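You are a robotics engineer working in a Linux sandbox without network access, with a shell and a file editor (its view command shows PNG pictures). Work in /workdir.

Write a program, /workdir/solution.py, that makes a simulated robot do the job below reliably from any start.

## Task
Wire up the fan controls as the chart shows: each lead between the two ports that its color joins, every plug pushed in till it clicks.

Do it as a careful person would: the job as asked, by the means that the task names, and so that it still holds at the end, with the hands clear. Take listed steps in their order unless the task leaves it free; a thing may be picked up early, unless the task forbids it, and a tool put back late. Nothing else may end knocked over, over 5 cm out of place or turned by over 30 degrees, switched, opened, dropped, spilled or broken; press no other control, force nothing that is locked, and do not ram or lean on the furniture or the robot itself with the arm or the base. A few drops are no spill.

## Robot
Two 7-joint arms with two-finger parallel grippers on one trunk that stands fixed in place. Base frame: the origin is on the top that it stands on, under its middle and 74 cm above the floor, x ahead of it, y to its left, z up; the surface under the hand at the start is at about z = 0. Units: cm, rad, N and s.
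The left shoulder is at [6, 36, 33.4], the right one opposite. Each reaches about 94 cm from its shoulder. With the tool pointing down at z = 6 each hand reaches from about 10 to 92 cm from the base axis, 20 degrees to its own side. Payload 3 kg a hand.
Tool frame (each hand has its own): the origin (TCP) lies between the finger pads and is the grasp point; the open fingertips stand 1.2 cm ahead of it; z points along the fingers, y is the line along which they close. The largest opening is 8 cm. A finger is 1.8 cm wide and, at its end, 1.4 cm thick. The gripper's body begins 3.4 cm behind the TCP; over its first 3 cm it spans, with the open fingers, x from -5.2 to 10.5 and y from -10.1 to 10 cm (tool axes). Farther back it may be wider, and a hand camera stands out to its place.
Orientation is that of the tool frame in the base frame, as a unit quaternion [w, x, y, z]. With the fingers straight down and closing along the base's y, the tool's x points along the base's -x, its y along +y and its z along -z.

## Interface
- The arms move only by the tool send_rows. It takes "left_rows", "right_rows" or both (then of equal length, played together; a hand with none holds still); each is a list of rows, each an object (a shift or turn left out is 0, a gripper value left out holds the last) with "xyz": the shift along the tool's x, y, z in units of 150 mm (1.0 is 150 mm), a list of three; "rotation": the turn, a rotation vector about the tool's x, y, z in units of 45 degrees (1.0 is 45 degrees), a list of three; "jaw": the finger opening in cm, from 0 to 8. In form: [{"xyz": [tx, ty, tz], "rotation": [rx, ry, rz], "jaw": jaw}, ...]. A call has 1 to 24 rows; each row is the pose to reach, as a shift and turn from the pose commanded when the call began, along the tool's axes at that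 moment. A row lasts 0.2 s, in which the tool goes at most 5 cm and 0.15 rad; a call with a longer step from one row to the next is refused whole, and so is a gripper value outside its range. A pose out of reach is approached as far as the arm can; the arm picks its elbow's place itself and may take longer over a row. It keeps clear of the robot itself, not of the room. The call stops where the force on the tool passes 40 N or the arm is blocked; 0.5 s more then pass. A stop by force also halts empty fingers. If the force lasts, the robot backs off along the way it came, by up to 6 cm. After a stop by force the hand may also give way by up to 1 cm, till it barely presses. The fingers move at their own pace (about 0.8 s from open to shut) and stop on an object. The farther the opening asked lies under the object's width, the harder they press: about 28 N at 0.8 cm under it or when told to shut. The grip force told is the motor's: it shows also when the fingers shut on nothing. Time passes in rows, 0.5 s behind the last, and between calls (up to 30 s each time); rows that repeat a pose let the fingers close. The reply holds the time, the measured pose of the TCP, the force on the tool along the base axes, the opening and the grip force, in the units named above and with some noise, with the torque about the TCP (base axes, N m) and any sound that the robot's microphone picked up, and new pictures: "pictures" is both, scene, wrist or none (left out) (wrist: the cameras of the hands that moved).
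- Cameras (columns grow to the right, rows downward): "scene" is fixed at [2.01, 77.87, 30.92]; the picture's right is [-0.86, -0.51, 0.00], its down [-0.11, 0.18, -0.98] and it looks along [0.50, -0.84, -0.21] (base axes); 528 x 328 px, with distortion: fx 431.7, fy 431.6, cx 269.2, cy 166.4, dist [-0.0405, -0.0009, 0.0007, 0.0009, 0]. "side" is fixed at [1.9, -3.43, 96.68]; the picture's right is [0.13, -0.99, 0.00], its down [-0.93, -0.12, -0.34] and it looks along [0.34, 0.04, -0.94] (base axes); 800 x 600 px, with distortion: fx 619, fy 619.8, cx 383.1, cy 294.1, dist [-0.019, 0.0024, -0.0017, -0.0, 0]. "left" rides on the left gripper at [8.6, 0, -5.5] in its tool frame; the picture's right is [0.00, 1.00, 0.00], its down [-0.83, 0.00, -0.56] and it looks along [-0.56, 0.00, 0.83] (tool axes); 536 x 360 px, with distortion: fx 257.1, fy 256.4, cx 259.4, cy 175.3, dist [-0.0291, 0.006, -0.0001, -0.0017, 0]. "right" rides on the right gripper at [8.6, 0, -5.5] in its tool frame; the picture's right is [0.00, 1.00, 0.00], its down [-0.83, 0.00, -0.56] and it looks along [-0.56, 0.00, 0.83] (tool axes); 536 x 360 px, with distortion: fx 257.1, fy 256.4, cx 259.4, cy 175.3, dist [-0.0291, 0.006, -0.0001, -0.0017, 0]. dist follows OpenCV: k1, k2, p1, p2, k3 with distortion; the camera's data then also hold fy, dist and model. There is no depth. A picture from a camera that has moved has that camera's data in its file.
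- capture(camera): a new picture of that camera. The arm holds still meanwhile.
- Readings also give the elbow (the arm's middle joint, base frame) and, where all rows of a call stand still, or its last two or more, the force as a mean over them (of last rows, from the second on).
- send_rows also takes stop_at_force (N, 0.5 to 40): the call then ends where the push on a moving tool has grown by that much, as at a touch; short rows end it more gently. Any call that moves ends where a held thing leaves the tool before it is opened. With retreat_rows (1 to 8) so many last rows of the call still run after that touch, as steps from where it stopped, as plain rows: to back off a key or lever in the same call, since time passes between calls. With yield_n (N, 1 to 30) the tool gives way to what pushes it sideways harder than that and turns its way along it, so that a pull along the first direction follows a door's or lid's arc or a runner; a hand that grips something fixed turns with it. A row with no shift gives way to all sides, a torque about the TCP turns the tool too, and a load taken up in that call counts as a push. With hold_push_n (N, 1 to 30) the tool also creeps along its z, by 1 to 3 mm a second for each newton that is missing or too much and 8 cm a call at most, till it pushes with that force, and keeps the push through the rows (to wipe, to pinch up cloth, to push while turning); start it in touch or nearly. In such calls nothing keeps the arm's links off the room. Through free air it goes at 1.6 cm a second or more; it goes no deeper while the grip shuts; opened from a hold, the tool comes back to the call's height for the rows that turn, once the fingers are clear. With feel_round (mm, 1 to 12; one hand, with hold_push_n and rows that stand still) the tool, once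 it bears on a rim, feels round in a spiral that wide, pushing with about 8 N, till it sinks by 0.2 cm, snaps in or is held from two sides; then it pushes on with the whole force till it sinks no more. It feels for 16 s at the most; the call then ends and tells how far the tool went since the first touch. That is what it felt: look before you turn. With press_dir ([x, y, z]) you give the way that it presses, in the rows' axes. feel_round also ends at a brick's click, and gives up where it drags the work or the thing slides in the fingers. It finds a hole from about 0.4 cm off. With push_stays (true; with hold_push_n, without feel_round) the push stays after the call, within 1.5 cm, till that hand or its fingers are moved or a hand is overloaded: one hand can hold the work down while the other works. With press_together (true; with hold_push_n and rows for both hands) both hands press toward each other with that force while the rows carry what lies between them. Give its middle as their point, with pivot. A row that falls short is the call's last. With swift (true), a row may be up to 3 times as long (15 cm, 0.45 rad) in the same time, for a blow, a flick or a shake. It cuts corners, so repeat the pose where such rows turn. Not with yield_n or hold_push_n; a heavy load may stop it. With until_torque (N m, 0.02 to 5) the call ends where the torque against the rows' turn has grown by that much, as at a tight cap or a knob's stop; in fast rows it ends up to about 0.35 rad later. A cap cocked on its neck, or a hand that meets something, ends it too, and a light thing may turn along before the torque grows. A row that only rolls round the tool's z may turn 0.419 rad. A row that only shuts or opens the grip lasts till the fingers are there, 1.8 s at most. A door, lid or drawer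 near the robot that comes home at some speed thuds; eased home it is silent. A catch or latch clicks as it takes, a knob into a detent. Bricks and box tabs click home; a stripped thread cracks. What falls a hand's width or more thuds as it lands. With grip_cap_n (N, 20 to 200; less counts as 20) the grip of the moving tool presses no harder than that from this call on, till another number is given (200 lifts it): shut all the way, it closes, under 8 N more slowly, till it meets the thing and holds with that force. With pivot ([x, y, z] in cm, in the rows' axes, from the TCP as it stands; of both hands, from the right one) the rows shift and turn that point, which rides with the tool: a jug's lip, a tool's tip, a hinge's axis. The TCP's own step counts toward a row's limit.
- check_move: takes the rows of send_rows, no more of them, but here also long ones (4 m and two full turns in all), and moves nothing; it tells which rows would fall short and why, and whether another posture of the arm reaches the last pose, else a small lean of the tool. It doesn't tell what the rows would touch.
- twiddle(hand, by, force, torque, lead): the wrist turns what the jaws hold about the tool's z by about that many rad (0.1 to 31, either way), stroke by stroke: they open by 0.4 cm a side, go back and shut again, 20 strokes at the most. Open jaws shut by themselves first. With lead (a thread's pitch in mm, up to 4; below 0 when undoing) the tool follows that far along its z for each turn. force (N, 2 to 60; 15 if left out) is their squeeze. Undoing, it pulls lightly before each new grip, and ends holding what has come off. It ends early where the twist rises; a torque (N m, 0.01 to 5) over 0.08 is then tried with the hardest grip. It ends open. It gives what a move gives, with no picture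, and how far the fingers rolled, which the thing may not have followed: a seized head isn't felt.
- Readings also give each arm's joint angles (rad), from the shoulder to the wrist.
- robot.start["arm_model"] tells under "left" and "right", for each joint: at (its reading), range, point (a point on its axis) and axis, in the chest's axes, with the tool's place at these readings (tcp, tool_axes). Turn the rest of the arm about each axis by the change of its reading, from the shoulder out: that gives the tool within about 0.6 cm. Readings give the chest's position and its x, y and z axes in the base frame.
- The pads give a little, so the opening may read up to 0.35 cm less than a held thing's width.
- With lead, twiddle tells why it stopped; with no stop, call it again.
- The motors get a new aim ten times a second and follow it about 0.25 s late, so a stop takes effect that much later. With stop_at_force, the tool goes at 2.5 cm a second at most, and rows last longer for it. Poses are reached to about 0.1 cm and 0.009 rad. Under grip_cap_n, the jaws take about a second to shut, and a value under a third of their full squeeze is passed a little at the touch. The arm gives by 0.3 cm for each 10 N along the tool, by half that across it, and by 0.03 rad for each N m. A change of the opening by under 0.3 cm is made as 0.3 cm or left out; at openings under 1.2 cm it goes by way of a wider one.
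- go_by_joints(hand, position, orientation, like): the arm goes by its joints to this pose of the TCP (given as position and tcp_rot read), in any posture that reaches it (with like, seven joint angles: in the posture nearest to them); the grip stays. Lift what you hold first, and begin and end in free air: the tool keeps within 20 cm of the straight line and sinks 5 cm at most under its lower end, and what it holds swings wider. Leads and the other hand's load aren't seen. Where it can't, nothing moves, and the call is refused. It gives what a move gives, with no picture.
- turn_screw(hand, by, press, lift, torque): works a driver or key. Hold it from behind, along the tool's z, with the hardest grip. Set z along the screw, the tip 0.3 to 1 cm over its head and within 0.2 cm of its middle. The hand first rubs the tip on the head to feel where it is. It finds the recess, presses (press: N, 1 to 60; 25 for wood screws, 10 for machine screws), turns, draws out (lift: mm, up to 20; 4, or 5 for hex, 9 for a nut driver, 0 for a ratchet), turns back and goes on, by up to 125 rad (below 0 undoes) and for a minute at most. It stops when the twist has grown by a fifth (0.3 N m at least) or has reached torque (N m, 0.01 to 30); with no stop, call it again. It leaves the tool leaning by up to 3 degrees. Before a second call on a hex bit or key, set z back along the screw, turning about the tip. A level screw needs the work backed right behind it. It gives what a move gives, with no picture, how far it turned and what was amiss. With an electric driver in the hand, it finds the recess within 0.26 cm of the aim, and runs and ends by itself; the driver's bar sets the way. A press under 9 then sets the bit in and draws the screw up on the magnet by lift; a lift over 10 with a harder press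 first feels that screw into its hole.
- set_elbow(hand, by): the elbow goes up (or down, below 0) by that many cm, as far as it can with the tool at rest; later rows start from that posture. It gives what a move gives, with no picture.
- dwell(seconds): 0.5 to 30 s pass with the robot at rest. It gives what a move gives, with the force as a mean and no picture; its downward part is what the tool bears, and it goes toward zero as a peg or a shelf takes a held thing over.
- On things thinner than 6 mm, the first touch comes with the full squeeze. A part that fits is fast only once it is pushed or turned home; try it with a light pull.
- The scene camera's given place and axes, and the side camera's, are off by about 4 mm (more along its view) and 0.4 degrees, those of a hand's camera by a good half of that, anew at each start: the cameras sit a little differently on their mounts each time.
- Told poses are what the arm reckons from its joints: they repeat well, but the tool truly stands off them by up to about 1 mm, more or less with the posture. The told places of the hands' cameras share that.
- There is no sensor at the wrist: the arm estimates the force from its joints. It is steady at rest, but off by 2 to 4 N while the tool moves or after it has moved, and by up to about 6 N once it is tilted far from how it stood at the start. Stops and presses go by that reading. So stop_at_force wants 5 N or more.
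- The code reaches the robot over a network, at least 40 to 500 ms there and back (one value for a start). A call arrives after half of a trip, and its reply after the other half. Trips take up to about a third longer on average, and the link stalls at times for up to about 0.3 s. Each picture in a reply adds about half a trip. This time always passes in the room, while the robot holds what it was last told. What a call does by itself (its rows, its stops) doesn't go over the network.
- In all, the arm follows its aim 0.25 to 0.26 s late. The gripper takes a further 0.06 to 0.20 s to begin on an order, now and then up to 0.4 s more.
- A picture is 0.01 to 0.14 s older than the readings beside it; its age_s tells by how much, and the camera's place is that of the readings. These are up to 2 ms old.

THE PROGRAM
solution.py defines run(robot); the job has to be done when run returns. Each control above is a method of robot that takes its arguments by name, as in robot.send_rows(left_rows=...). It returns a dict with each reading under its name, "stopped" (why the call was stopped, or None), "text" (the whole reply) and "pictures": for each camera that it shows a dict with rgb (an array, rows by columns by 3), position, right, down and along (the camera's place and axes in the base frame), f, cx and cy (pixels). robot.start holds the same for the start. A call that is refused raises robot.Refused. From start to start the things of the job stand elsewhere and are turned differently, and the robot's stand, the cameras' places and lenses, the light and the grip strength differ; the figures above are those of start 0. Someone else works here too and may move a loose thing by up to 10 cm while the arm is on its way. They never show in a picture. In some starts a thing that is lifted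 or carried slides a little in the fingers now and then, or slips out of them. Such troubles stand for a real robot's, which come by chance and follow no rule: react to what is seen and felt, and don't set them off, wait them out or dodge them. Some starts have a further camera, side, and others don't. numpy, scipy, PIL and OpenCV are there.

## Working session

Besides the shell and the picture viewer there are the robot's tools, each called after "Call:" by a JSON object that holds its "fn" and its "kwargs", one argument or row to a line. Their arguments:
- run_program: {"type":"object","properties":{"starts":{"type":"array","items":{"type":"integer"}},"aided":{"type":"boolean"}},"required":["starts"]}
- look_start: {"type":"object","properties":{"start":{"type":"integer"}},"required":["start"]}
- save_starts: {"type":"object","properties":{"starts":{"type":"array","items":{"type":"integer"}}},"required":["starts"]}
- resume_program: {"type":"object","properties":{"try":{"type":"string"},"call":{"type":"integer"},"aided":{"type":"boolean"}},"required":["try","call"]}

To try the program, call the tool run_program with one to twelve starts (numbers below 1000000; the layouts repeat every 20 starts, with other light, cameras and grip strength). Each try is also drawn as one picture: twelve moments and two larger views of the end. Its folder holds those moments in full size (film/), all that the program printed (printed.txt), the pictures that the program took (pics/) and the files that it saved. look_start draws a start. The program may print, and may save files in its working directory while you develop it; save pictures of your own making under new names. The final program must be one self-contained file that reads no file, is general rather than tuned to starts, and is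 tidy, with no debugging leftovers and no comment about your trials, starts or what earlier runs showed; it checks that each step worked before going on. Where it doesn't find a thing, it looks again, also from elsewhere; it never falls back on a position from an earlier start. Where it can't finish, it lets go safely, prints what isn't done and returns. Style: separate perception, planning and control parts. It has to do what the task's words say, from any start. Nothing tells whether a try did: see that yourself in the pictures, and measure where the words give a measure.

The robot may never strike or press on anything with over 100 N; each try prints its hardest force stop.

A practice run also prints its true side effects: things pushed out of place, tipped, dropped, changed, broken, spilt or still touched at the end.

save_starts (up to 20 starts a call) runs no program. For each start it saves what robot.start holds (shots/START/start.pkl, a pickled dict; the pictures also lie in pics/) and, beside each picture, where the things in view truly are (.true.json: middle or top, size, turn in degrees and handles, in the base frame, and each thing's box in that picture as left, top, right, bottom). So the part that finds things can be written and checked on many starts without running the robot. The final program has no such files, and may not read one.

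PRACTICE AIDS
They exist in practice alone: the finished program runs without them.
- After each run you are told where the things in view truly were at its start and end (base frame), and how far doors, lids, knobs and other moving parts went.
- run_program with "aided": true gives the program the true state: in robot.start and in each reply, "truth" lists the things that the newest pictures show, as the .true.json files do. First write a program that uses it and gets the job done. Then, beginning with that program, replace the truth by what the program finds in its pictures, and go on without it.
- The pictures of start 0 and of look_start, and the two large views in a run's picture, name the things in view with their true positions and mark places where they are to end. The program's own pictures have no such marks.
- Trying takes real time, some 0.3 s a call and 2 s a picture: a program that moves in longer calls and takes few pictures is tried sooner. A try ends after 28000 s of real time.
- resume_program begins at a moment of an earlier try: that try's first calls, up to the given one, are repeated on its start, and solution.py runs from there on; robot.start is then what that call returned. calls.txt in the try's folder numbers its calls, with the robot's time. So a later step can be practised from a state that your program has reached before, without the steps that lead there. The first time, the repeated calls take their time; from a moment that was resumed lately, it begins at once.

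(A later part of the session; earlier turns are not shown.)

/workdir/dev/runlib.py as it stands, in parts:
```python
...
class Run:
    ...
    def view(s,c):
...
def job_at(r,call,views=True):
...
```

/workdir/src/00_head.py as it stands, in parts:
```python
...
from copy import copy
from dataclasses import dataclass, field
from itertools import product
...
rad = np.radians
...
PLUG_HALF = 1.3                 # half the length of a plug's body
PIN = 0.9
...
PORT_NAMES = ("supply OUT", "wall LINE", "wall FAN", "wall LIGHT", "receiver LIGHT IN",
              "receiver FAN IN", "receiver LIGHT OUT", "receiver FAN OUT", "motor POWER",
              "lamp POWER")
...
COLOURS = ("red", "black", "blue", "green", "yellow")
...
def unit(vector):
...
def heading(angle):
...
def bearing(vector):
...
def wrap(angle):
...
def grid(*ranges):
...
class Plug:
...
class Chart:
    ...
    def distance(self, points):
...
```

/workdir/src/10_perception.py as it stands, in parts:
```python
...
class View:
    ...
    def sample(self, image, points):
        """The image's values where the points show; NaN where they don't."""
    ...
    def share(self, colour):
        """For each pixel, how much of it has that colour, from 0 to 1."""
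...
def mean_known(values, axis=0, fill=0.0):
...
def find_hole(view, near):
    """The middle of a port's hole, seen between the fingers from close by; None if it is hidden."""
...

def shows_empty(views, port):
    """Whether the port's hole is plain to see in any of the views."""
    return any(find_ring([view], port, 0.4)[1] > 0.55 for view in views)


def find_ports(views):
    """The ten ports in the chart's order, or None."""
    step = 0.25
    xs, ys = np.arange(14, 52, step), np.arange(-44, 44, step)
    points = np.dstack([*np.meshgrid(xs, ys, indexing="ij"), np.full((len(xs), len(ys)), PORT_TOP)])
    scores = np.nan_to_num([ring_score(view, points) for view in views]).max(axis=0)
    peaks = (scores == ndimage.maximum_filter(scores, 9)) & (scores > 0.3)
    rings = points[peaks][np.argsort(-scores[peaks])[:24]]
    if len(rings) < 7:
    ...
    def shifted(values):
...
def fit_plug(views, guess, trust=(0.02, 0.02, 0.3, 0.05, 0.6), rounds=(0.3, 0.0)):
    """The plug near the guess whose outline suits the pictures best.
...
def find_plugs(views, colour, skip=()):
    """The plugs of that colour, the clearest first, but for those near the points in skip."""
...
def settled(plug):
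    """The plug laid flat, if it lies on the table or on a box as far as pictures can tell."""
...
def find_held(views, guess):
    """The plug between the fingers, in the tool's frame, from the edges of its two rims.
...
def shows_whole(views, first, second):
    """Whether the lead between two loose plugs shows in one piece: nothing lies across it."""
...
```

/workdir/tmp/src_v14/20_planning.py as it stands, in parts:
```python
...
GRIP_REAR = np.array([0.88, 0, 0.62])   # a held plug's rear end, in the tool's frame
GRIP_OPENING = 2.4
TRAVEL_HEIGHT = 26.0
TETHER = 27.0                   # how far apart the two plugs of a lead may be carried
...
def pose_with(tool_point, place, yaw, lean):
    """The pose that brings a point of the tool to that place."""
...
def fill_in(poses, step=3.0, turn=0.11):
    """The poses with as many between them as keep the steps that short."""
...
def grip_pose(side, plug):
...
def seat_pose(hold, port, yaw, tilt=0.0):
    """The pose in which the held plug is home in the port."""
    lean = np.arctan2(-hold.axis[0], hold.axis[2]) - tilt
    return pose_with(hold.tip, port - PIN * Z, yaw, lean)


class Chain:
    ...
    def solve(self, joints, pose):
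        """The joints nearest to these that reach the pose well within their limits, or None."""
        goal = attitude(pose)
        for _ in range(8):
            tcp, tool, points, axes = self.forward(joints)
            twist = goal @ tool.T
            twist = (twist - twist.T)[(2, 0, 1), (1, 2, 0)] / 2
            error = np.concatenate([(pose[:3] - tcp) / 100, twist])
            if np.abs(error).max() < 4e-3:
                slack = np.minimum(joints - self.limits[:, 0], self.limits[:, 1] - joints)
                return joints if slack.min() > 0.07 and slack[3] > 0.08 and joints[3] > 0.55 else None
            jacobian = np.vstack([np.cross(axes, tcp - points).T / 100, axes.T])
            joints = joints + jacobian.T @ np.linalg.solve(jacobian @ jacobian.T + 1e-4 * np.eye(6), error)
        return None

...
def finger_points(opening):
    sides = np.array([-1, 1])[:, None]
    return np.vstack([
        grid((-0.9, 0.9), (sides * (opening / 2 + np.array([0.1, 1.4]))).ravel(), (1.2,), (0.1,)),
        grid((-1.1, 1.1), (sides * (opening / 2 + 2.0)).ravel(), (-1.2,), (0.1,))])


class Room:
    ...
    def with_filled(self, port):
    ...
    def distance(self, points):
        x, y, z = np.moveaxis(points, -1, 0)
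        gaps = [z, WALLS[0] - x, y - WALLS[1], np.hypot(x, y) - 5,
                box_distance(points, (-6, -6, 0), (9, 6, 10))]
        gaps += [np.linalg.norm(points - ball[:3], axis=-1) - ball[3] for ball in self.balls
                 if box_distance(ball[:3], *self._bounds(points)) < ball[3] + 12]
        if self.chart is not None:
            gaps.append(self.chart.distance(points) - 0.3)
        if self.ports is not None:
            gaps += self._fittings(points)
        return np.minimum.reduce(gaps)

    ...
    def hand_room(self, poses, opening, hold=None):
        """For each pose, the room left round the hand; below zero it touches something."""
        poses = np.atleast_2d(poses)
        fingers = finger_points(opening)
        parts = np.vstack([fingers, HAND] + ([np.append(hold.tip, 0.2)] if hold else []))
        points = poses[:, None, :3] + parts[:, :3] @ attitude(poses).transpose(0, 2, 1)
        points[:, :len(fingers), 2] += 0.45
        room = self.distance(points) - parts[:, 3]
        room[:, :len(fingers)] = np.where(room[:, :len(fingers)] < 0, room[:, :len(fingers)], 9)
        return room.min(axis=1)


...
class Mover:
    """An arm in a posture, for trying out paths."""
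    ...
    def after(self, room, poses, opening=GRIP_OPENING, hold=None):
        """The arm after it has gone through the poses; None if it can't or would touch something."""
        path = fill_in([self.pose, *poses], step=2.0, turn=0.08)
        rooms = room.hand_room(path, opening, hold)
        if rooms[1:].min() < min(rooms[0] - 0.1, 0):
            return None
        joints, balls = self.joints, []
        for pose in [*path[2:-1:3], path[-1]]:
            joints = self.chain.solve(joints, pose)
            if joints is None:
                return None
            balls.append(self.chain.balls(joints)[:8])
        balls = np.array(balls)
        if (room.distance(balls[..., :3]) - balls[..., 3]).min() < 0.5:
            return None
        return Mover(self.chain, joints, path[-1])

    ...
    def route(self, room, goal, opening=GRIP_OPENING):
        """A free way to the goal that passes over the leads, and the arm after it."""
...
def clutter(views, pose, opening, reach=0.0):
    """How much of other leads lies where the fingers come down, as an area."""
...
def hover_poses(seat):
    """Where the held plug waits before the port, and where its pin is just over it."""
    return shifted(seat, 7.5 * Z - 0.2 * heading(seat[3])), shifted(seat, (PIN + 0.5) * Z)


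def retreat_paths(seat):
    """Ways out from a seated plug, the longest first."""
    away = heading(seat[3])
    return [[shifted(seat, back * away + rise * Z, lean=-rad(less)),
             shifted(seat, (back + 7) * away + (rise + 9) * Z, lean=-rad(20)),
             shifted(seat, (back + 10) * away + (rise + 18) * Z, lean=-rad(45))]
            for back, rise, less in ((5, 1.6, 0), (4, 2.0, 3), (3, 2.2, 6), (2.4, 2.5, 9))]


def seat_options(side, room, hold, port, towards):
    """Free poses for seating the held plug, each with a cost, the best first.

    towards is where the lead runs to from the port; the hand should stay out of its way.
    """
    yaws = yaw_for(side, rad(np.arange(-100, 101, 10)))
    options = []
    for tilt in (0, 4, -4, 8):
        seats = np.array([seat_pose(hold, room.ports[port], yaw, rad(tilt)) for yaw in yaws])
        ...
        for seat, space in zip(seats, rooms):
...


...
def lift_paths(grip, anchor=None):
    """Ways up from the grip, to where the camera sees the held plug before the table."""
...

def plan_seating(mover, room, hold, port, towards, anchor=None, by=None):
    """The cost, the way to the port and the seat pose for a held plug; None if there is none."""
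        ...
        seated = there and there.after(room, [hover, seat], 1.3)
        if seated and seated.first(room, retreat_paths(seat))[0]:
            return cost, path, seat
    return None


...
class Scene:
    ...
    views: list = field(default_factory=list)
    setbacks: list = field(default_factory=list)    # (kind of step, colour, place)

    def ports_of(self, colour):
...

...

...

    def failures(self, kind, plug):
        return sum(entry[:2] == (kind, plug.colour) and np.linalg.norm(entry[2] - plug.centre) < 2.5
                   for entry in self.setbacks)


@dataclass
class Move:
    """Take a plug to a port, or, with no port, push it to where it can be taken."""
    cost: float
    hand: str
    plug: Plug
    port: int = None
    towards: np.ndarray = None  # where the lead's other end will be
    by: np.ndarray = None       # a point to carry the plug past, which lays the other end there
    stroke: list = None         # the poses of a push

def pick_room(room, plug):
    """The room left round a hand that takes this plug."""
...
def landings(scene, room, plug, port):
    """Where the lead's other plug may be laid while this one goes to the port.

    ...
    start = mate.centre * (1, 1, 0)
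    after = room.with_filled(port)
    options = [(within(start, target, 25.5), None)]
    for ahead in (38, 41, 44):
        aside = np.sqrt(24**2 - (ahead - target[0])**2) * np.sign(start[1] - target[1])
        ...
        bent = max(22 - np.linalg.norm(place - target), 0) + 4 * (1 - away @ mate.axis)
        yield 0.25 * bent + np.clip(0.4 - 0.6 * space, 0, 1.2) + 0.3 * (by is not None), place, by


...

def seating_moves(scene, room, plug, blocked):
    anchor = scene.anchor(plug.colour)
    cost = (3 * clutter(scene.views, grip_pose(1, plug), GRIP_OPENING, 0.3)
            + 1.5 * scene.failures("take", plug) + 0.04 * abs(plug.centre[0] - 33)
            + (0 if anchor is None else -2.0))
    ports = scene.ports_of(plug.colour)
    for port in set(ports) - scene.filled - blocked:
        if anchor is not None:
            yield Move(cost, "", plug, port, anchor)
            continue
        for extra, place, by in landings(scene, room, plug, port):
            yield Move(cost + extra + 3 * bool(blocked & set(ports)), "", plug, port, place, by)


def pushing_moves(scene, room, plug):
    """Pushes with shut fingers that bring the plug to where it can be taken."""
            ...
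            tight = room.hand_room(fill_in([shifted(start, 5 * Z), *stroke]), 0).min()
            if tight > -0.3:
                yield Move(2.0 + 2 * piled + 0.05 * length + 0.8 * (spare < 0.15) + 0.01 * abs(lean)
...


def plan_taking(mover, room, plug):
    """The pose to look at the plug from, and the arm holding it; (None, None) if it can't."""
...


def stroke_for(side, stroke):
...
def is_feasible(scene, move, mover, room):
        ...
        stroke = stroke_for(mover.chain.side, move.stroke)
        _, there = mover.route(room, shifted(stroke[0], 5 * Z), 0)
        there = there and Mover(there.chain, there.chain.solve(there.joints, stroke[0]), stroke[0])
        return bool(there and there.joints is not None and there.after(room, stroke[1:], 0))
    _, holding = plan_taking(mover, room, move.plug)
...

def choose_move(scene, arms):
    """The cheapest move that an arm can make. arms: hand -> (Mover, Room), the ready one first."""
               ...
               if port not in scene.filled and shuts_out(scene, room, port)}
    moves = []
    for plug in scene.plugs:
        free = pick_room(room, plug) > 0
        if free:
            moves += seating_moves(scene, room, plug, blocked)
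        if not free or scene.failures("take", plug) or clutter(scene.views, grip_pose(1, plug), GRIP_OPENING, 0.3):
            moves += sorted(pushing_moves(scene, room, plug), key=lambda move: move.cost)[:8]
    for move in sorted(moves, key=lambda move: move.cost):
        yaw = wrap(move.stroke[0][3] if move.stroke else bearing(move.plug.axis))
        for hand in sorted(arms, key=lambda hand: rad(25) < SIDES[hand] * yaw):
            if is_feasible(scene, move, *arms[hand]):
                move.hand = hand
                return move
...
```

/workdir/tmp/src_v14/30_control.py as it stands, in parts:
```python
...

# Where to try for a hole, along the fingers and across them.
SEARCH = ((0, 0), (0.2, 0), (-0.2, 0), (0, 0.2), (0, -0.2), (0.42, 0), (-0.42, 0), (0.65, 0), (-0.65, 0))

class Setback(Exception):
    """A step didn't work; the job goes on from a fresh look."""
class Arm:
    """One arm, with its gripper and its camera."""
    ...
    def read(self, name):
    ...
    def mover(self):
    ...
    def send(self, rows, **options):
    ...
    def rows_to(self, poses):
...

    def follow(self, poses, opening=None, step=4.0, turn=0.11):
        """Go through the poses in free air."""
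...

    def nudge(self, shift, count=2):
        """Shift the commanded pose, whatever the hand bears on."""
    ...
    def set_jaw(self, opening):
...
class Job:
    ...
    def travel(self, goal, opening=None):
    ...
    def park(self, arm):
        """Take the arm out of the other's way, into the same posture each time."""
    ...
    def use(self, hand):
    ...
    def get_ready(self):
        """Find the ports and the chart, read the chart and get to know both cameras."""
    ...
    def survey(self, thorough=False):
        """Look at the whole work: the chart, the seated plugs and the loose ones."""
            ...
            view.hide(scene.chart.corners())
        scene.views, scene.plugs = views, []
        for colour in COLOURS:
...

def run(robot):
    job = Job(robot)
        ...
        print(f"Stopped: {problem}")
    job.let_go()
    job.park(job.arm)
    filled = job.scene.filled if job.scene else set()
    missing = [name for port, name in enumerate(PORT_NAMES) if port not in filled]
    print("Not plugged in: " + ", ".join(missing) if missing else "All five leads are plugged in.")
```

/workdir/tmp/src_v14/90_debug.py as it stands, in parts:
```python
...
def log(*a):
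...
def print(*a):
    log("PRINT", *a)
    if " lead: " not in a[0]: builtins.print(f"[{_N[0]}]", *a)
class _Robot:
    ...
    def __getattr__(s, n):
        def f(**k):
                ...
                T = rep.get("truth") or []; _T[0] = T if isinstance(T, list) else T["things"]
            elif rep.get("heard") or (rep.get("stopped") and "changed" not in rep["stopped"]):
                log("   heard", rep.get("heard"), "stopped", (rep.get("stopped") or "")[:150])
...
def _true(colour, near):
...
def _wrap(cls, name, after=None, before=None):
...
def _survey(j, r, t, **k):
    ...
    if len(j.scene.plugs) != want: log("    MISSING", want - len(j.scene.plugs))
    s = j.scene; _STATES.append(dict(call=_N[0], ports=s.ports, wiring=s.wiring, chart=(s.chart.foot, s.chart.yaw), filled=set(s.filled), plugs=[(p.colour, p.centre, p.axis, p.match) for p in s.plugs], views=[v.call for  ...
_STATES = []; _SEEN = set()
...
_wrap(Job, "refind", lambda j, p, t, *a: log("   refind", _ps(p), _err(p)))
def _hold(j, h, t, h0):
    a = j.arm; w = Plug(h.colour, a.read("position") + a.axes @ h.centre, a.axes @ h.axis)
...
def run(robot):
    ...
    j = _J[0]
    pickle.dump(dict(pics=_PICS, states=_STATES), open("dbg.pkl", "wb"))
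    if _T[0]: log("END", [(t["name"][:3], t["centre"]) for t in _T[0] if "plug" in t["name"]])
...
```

```bash
cd /workdir && cat > tmp/ed.py <<'E'
def sub(path, old, new, count=1):
    s=open(path).read()
    assert old in s, (path, old[:60])
    open(path,'w').write(s.replace(old,new,count))
def between(path, start, end, new):
    s=open(path).read()
    a=s.index(start); b=s.index(end,a) if end else len(s)
    open(path,'w').write(s[:a]+new+s[b:])
H='/workdir/src/00_head.py'; P='/workdir/src/10_perception.py'; L='/workdir/src/20_planning.py'; C='/workdir/src/30_control.py'; D='/workdir/src/90_debug.py'
E
cd tmp && python - <<'E'
from ed import *
between(P,'def shows_empty(','def find_ports(','''def shows_plug(views, colour, port):
    """Whether a plug of that colour stands in the port; True if no view can tell."""
    points = port + np.outer((1.3, 2.0, 2.6), Z)
    return mean_known(np.ravel([view.sample(view.share(colour), points) for view in views]), fill=1) > 0.35


''')
sub(L,'GRIP_OPENING = 2.4\n','GRIP_OPENING = 2.1\n')
sub(L,'''    lean = np.arctan2(-hold.axis[0], hold.axis[2]) - tilt
    return pose_with(hold.tip, port - PIN * Z, yaw, lean)''','''    return pose_with(hold.tip, port - PIN * Z, yaw, hold.slant - tilt)''')
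sub(L,'joints[3] > 0.55','joints[3] > 0.7')
sub(L,'''(1.2,), (0.1,)),
        grid((-1.1, 1.1), (sides * (opening / 2 + 2.0)).ravel(), (-1.2,), (0.1,))])''','''(1.2,), (0.3,)),
        grid((-1.1, 1.1), (sides * (opening / 2 + 2.0)).ravel(), (-1.2,), (0.2,))])''')
sub(L,'points[:, :len(fingers), 2] += 0.45','points[:, :len(fingers), 2] += 0.65')
sub(L,'self.chart.distance(points) - 0.3','self.chart.distance(points) - 0.5')
sub(L,'for pose in [*path[2:-1:3], path[-1]]:','for pose in [*path[2:-1:2], path[-1]]:')
sub(L,'''    def failures(self, kind, plug):
        return sum(entry[:2] == (kind, plug.colour) and np.linalg.norm(entry[2] - plug.centre) < 2.5
                   for entry in self.setbacks)
''','''    def failures(self, kind, plug):
        """How often this kind of step was tried on the plug and left it where it lies."""
        return sum(entry[:2] == (kind, plug.colour) and np.linalg.norm(entry[2] - plug.centre) < 1.5
                   for entry in self.tried)

    def delay(self, plug):
        """A cost that puts the leads in order: the one begun, those on top, those near the row."""
        if self.anchor(plug.colour) is not None:
            return -4.0
        mate = self.mate(plug)
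        if mate is None:
            return 3.0
        ahead = (plug.centre[0] + mate.centre[0]) / 2 - self.ports[:-1, 0].mean()
        return 0.15 * ahead + 2.5 * (not shows_whole(self.views, plug, mate))
''')
sub(L,"    setbacks: list = field(default_factory=list)    # (kind of step, colour, place)","    tried: list = field(default_factory=list)       # (kind of step, colour, place)")
sub(L,'''    after = room.with_filled(port)
    options = [(within''','''    after = room.with_filled(port)
    onward = bearing(scene.ports[sum(scene.ports_of(plug.colour)) - port] - target)
    options = [(within''')
sub(L,'''        yield 0.25 * bent + np.clip(0.4 - 0.6 * space, 0, 1.2) + 0.3 * (by is not None), place, by''','''        twist = abs(bearing(away) - 2 * onward)     # too much of it coils the finished lead
        yield (0.25 * bent + np.clip(0.4 - 0.6 * space, 0, 1.2) + 0.3 * (by is not None)
               + 1.5 * max(twist - rad(150), 0)), place, by''')
between(L,'def seating_moves(','def pushing_moves(','''def seating_moves(scene, room, plug, blocked):
    anchor = scene.anchor(plug.colour)
    cost = (3 * clutter(scene.views, grip_pose(1, plug), GRIP_OPENING, 0.3)
            + 1.5 * scene.failures("take", plug))
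    for port in set(scene.ports_of(plug.colour)) - scene.filled - blocked:
        if anchor is not None:
            yield Move(cost, "", plug, port, anchor)
            continue
        for extra, place, by in landings(scene, room, plug, port):
            yield Move(cost + extra, "", plug, port, place, by)


''')
between(L,'            if tight > -0.3:','def plan_taking(','''            if tight > 0:
                yield Move(2.0 + 2 * piled + 0.05 * length + 0.8 * (spare < 0.15) + 0.01 * abs(lean)
                           + 3 * clutter(scene.views, start, 0) + 2.0 * scene.failures("push", plug),
                           "", plug, stroke=stroke)


''')
sub(L,'''    _, there = mover.route(room, shifted(stroke[0], 5 * Z), 0)
        there = there and Mover(there.chain, there.chain.solve(there.joints, stroke[0]), stroke[0])
        return bool(there and there.joints is not None and there.after(room, stroke[1:], 0))''','''    _, there = mover.route(room, shifted(stroke[0], 8 * Z), 0)
        return bool(there and there.after(room, stroke, 0))''')
between(L,'    moves = []\n    for plug in scene.plugs:','    for move in sorted(moves','''    moves = []
    for plug in scene.plugs:
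        takes, options = scene.failures("take", plug), []
        free = pick_room(room, plug) > 0
        if free and takes < 4:
            options += seating_moves(scene, room, plug, blocked)
        crowded = not free or takes or clutter(scene.views, grip_pose(1, plug), GRIP_OPENING, 0.3)
        if crowded and scene.failures("push", plug) < 3:
            options += sorted(pushing_moves(scene, room, plug), key=lambda move: move.cost)[:8]
        delay = scene.delay(plug) + 4 * bool(blocked & set(scene.ports_of(plug.colour)))
        moves += [replace(move, cost=move.cost + delay) for move in options]
''')
sub(H,'import dataclass, field','import dataclass, field, replace')
between(L,'def retreat_paths(','def seat_options(','''def retreat_paths(seat):
    """Ways out from a seated plug: straight back first, then to either side."""
    away, left = heading(seat[3]), heading(seat[3] + np.pi / 2)
    return [[shifted(seat, back * away + rise * Z, lean=-rad(less)),
             shifted(seat, (back + 7) * away + aside * left + (rise + 9) * Z, lean=-rad(20)),
             shifted(seat, (back + 10) * away + aside * left + (rise + 18) * Z, lean=-rad(45))]
            for aside in (0, 7, -7)
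            for back, rise, less in ((5, 1.6, 0), (4, 2.0, 3), (3, 2.2, 6), (2.4, 2.5, 9))]


''')
sub(L,'seated.first(room, retreat_paths(seat))[0]','seated.first(room, retreat_paths(seat)[:4])[0]')

between(C,'# Where to try','class Setback','''GUARD = 12                      # the push at which a careful move stops
# Where to try for a hole, along the fingers and across them.
SEARCH = ((0, 0), (0.18, 0), (-0.18, 0), (0, 0.18), (0, -0.18), (0.38, 0), (-0.38, 0))


''')
between(C,'    def follow(self','    def nudge(','''    def follow(self, poses, opening=None, step=4.0, turn=0.11, **options):
        """Go through the poses in free air."""
        path = fill_in([self.pose, *poses], step, turn)[1:]
        for first in range(0, len(path), 22):
            part = path[first:first + 22]
            rows = self.rows_to(part)
            if opening is not None:
                rows[0]["jaw"] = opening
            stopped = self.send(rows, **options)
            error = self.pose - part[-1]
            if stopped or np.linalg.norm(error[:3]) > 0.6 or np.abs(wrap(error[3:])).max() > 0.04:
                raise Setback(f"the {self.hand} arm was held up: {stopped or 'it fell short'}")

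    def creep(self, poses, step=2.0, force=GUARD):
        """Go slowly through the poses, and stop at a touch."""
        self.follow(poses, step=step, turn=0.08, stop_at_force=force)

    def feel(self, pose, step=0.4):
        """Go slowly to the pose, or till the hand touches something twice."""
        for _ in range(2):
            try:
                return self.creep([pose], step, 8)
            except Setback:
                pass

''')
between(C,'        scene.views, scene.plugs = views, []','def run(robot)','''        scene.filled = {port for port in scene.filled
                        if shows_plug(views, scene.wiring[port], scene.ports[port])}
        scene.views, scene.plugs = views, []
        for colour in COLOURS:
            ports = scene.ports_of(colour)
            seats = [scene.ports[port] + PLUG_HALF * Z for port in ports if port in scene.filled]
            if len(seats) < 2:
                scene.plugs += find_plugs(views, colour, seats)[:2 - len(seats)]

    def take(self, plug):
        """Look at the plug from close by and grip it. Returns how it is held."""
        arm, room = self.arm, self.room()
        look, _ = plan_taking(arm.mover, room, plug)
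        if look is None:
            raise Setback("the plug is out of reach")
        self.travel(look, GRIP_OPENING)
        views = [arm.look()]
        plug = self.refind(views + self.scene.views, views, plug)
        above = shifted(grip_pose(arm.side, plug), 3.5 * Z)
        if not arm.mover.after(room, [above]):
            raise Setback("there is no room over the plug")
        arm.creep([above])
        views.append(arm.look())
        plug = self.refind(views, views[1:], plug)
        grip = grip_pose(arm.side, plug)
        if room.hand_room(grip, GRIP_OPENING)[0] < -0.25:
            raise Setback("there is no room round the plug")
        arm.creep([shifted(grip, 2.2 * Z)])
        arm.feel(grip)
        if arm.pose[2] > grip[2] + 0.5:
            raise Setback("the fingers came down on something")
        width = arm.set_jaw(0)
        if not 1.0 < width < 1.4:
            raise Setback(f"the fingers shut at {width:.2f} cm, which is not the plug")
        return Plug(plug.colour, (plug.centre - arm.read("position")) @ arm.axes * (1, 0, 1),
                    unit(plug.axis @ arm.axes * (1, 0, 1)))

    def refind(self, views, fresh, plug):
        found = fit_plug(views, plug)
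        if fit_plug(fresh, found, rounds=(0.0,)).match < 0.55:
            raise Setback("the plug is no longer where it was")
        return settled(found)

    def connect(self, move):
        """Take the plug, carry it to its port and push it home; if that fails, lay it back."""
        arm, room, scene = self.arm, self.room(), self.scene
        hold = self.take(move.plug)
        anchor, trail = scene.anchor(hold.colour), [arm.pose]
        lift, lifted = arm.mover.first(room, lift_paths(arm.pose, anchor), 1.3)
        plan = lift and (plan_seating(lifted, room, hold, move.port, move.towards, anchor, move.by)
                         or plan_seating(lifted, room, hold, move.port, move.towards, anchor))
        if not plan:
            raise Setback("the plug can't be brought to its port as it is held")
        _, path, seat = plan
        try:
            for pose in lift + path:
                arm.creep([pose])
                trail.append(pose)
            hold = self.look_at_hold(hold, move.port)
            self.push_home(hold, move.port, seat[3])
        except Setback:
            if 1.0 < arm.read("width") < 1.4:
                self.lay_back(hold, trail)
            raise
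        scene.filled.add(move.port)

    def look_at_hold(self, hold, port):
        """See how the plug now sits in the fingers, and where just the port's hole is."""
        arm, ports = self.arm, self.scene.ports
        views = [arm.look()]
        hole = find_hole(views[0], ports[port])
        if hole is not None:
            ports[port] = hole
        arm.creep([shifted(arm.pose, 2.2 * heading(arm.pose[3]) + 0.7 * Z)])
        hold = find_held(views + [arm.look()], hold)
        if not 1.0 < arm.read("width") < 1.4:
            raise Setback("the plug has slipped out")
        return hold

    def push_home(self, hold, port, yaw):
        arm = self.arm
        seat = settle_seat(arm.mover, self.room(), hold, port, yaw)
        if seat is None:
            raise Setback("the plug has turned too far in the fingers")
        ahead, left = heading(seat[3]), heading(seat[3] + np.pi / 2)
        self.sounds = ""
        arm.creep([shifted(seat, 5 * Z)])
        for along, aside in SEARCH:
            arm.creep([hover_poses(shifted(seat, along * ahead + aside * left))[1]], step=0.5)
            if self.press(seat[2]):
                return
            arm.follow([shifted(arm.pose, 0.6 * Z)])
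        raise Setback("the plug didn't click")

    def press(self, home):
        """Push down in small steps till the click, then ease off. False if there is none."""
        arm = self.arm
        free, touch, push = arm.read("force")[2], None, 0.0
        while "snap" not in self.sounds:
            stopped = arm.nudge(-0.15 * Z)
            height, push = arm.pose[2] - home, arm.read("force")[2] - free
            beside = touch is not None and push > 9 and height > max(touch - 0.06, 0.4)
            if stopped or beside or push > 33 or height < -0.7:
                break
            if touch is None and push > 2.5:
                touch = height
        clicked = "snap" in self.sounds
        if clicked:
            arm.nudge(-0.12 * Z)
        arm.nudge(0.018 * max(arm.read("force")[2] - free, 0) * Z)
        return clicked

    def lay_back(self, hold, trail):
        """Carry the held plug back the way it came, down to where it lay."""
        arm = self.arm
        back = trail[:0:-1]
        if back and arm.pose[2] < back[0][2] - 1 and arm.pose[4] > rad(45):
            back.insert(0, shifted(arm.pose, 4 * Z))
        try:
            arm.creep(back + [shifted(trail[0], 2 * Z)])
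            arm.feel(shifted(trail[0], 0.3 * Z))
        except Setback:
            pass

    def push(self, move):
        """Push a plug sideways with the shut fingertips."""
        arm = self.arm
        start, end = stroke_for(arm.side, move.stroke)
        self.travel(shifted(start, 8 * Z), 0)
        arm.creep([shifted(start, 2 * Z)], step=1.0)
        arm.feel(start)
        end[2] = arm.pose[2]
        if end[2] > start[2] + 0.5:
            raise Setback("the fingers came down on something")
        arm.feel(end, step=0.5)
        arm.creep([shifted(arm.pose, 0.5 * unit(start[:3] - end[:3]) + 0.3 * Z)])

    def let_go(self):
        """Open the fingers if they hold something and draw the hand clear; back up where it snags."""
        arm, room = self.arm, self.room()
        if 0.2 < arm.read("width") < 1.9:
            arm.set_jaw(2.4)
        start, opening = arm.pose, float(arm.read("width"))
        if start[2] > 20:
            return
        paths = (retreat_paths(start) if start[4] > rad(45) else []) + rising_paths(start)
        paths = [path for path in paths if arm.mover.after(room, path, opening)] or paths[-1:]
        for path in paths[::max(len(paths) // 4, 1)]:
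            try:
                return arm.creep(path)
            except Setback:
                arm.feel(path[0], step=1.0)
        arm.creep(paths[0], force=30)

    def next_move(self):
        arms = {self.arm.hand: (self.arm.mover, self.room())}
        for hand, arm in self.arms.items():
            arms.setdefault(hand, (arm.mover, self.room(arm, parked=True)))
        return choose_move(self.scene, arms)

    def step(self, idle):
        """Look at the work and make one move. False if there is none to make."""
        scene = self.scene
        self.survey(thorough=idle)
        if self.done:
            return True
        move = self.next_move()
        if move is None:
            self.use("left" if self.arm.hand == "right" else "right")
            return False
        self.use(move.hand)
        scene.tried.append(("push" if move.stroke else "take", move.plug.colour, move.plug.centre))
        try:
            self.push(move) if move.stroke else self.connect(move)
        finally:
            self.let_go()
        return True

    @property
    def done(self):
        return self.scene is not None and len(self.scene.filled) == len(PORT_NAMES)

    def work(self):
        self.get_ready()
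        idle = 0
        for _ in range(50):
            checking = self.done
            try:
                idle = 0 if self.step(idle > 0) else idle + 1
            except (Setback, self.robot.Refused) as setback:
                print(f"Trying again: {setback}")
            if idle > 2 or (checking and self.done):
                return


''')
sub(C,'''    job.let_go()
    job.park(job.arm)
''','''    try:
        job.let_go()
        job.park(job.arm)
    except (Setback, robot.Refused) as problem:
        print(f"The arm isn't parked: {problem}")
''')
sub(L,'def plan_seating(','''def rising_paths(pose):
    """Ways up from the table: straight up first."""
    return [[shifted(pose, 3 * Z), shifted(pose, 10 * Z + shift)]
            for shift in (0 * X, -4 * X, 4 * X, 4 * Y, -4 * Y)]


def settle_seat(mover, room, hold, port, yaw):
    """The seat pose near that yaw for the plug as it is now held, or None."""
    for tilt, turn in product((0, 3, -3, 6, -6, 9), (0, 10, -10)):
        seat = seat_pose(hold, room.ports[port], yaw + rad(turn), rad(tilt))
        if mover.after(room, [shifted(seat, 5 * Z), seat], 1.3):
            return seat
    return None


def plan_seating(''')
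sub(L,'''shifted(seat, (PIN + 0.5) * Z)''','''shifted(seat, (PIN + 0.4) * Z)''')
# debug hooks
sub(D,'" lead: " not in a[0]','"Trying again" not in a[0]')
sub(D,'setbacks=list(s.setbacks)','setbacks=list(s.tried)')
between(D,'def _hold(','_S = []','''def _hold(j, h, t, h0, port):
    a = j.arm; w = Plug(h.colour, a.read("position") + a.axes @ h.centre, a.axes @ h.axis); T = _true(h.colour, w.centre)
    log(f"   hold {h.centre} th {np.degrees(h.slant):.0f} m {h.match:.2f} prior {h0.centre[::2]} {np.degrees(h0.slant):.0f} w {a.read('width')} yl {np.degrees(a.pose[3:]).round()}", f"true {(T['centre'] - a.pose[:3]) @ a.axes} tilt {T.get('tilt', 0)}" if T else "")
_wrap(Job, "look_at_hold", _hold)
_send = Arm.send
def _send2(a, rows, **k):
    f = a.read("force"); r = _send(a, rows, **k)
    if r: log(f"   stop at {a.pose[:3]} {np.degrees(a.pose[3:]).round()} force {f} -> {a.read('force')} guard {k.get('stop_at_force')}")
    return r
Arm.send = _send2
''')
sub(D,'''elif rep.get("heard") or (rep.get("stopped") and "changed" not in rep["stopped"]):''','''elif rep.get("heard") or rep.get("stopped"):''')
sub(D,'pickle.dump(dict(pics=_PICS, states=_STATES)','pickle.dump(dict(pics=_PICS, states=_STATES, start={k: v if k != "pictures" else {n: dict(position=p["position"]) for n, p in v.items()} for k, v in robot.start.items()})')
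E
cd /workdir && ./build.sh && cd dev && cat > tp2.py <<'E'
from runlib import *
for name in sys.argv[1].split(','):
    r=Run(name)
    for c in ([int(a) for a in sys.argv[2:]] or sorted(r.states)[:1]):
        j=job_at(r,c); t=time.time(); m=j.next_move()
        print(name,c,'%.1fs'%(time.time()-t), m and (m.hand,round(m.cost,1),m.plug.colour,m.plug.centre,m.port,m.towards,m.by,m.stroke and m.stroke[1]-m.stroke[0]))
E
python tp2.py 014_start4,014_start8,014_start12,014_start17
```

```text
1675 solution.py
014_start4 36 2.8s ('right', np.float64(1.7), 'blue', array([32.49, 19.28,  0.6 ]), 3, array([ 33.94, -16.44,   0.  ]), None, None)
014_start8 36 2.7s ('left', np.float64(2.0), 'blue', array([ 35.07, -14.67,   0.35]), 4, array([34.87, 21.6 ,  0.  ]), None, None)
014_start12 36 3.0s ('right', np.float64(1.8), 'blue', array([33.79, 19.25,  0.55]), 3, array([ 32.44, -16.96,   0.  ]), None, None)
014_start17 36 3.4s ('right', np.float64(1.9), 'blue', array([35.38, 21.29,  0.47]), 3, array([ 34.22, -14.98,   0.  ]), None, None)
```

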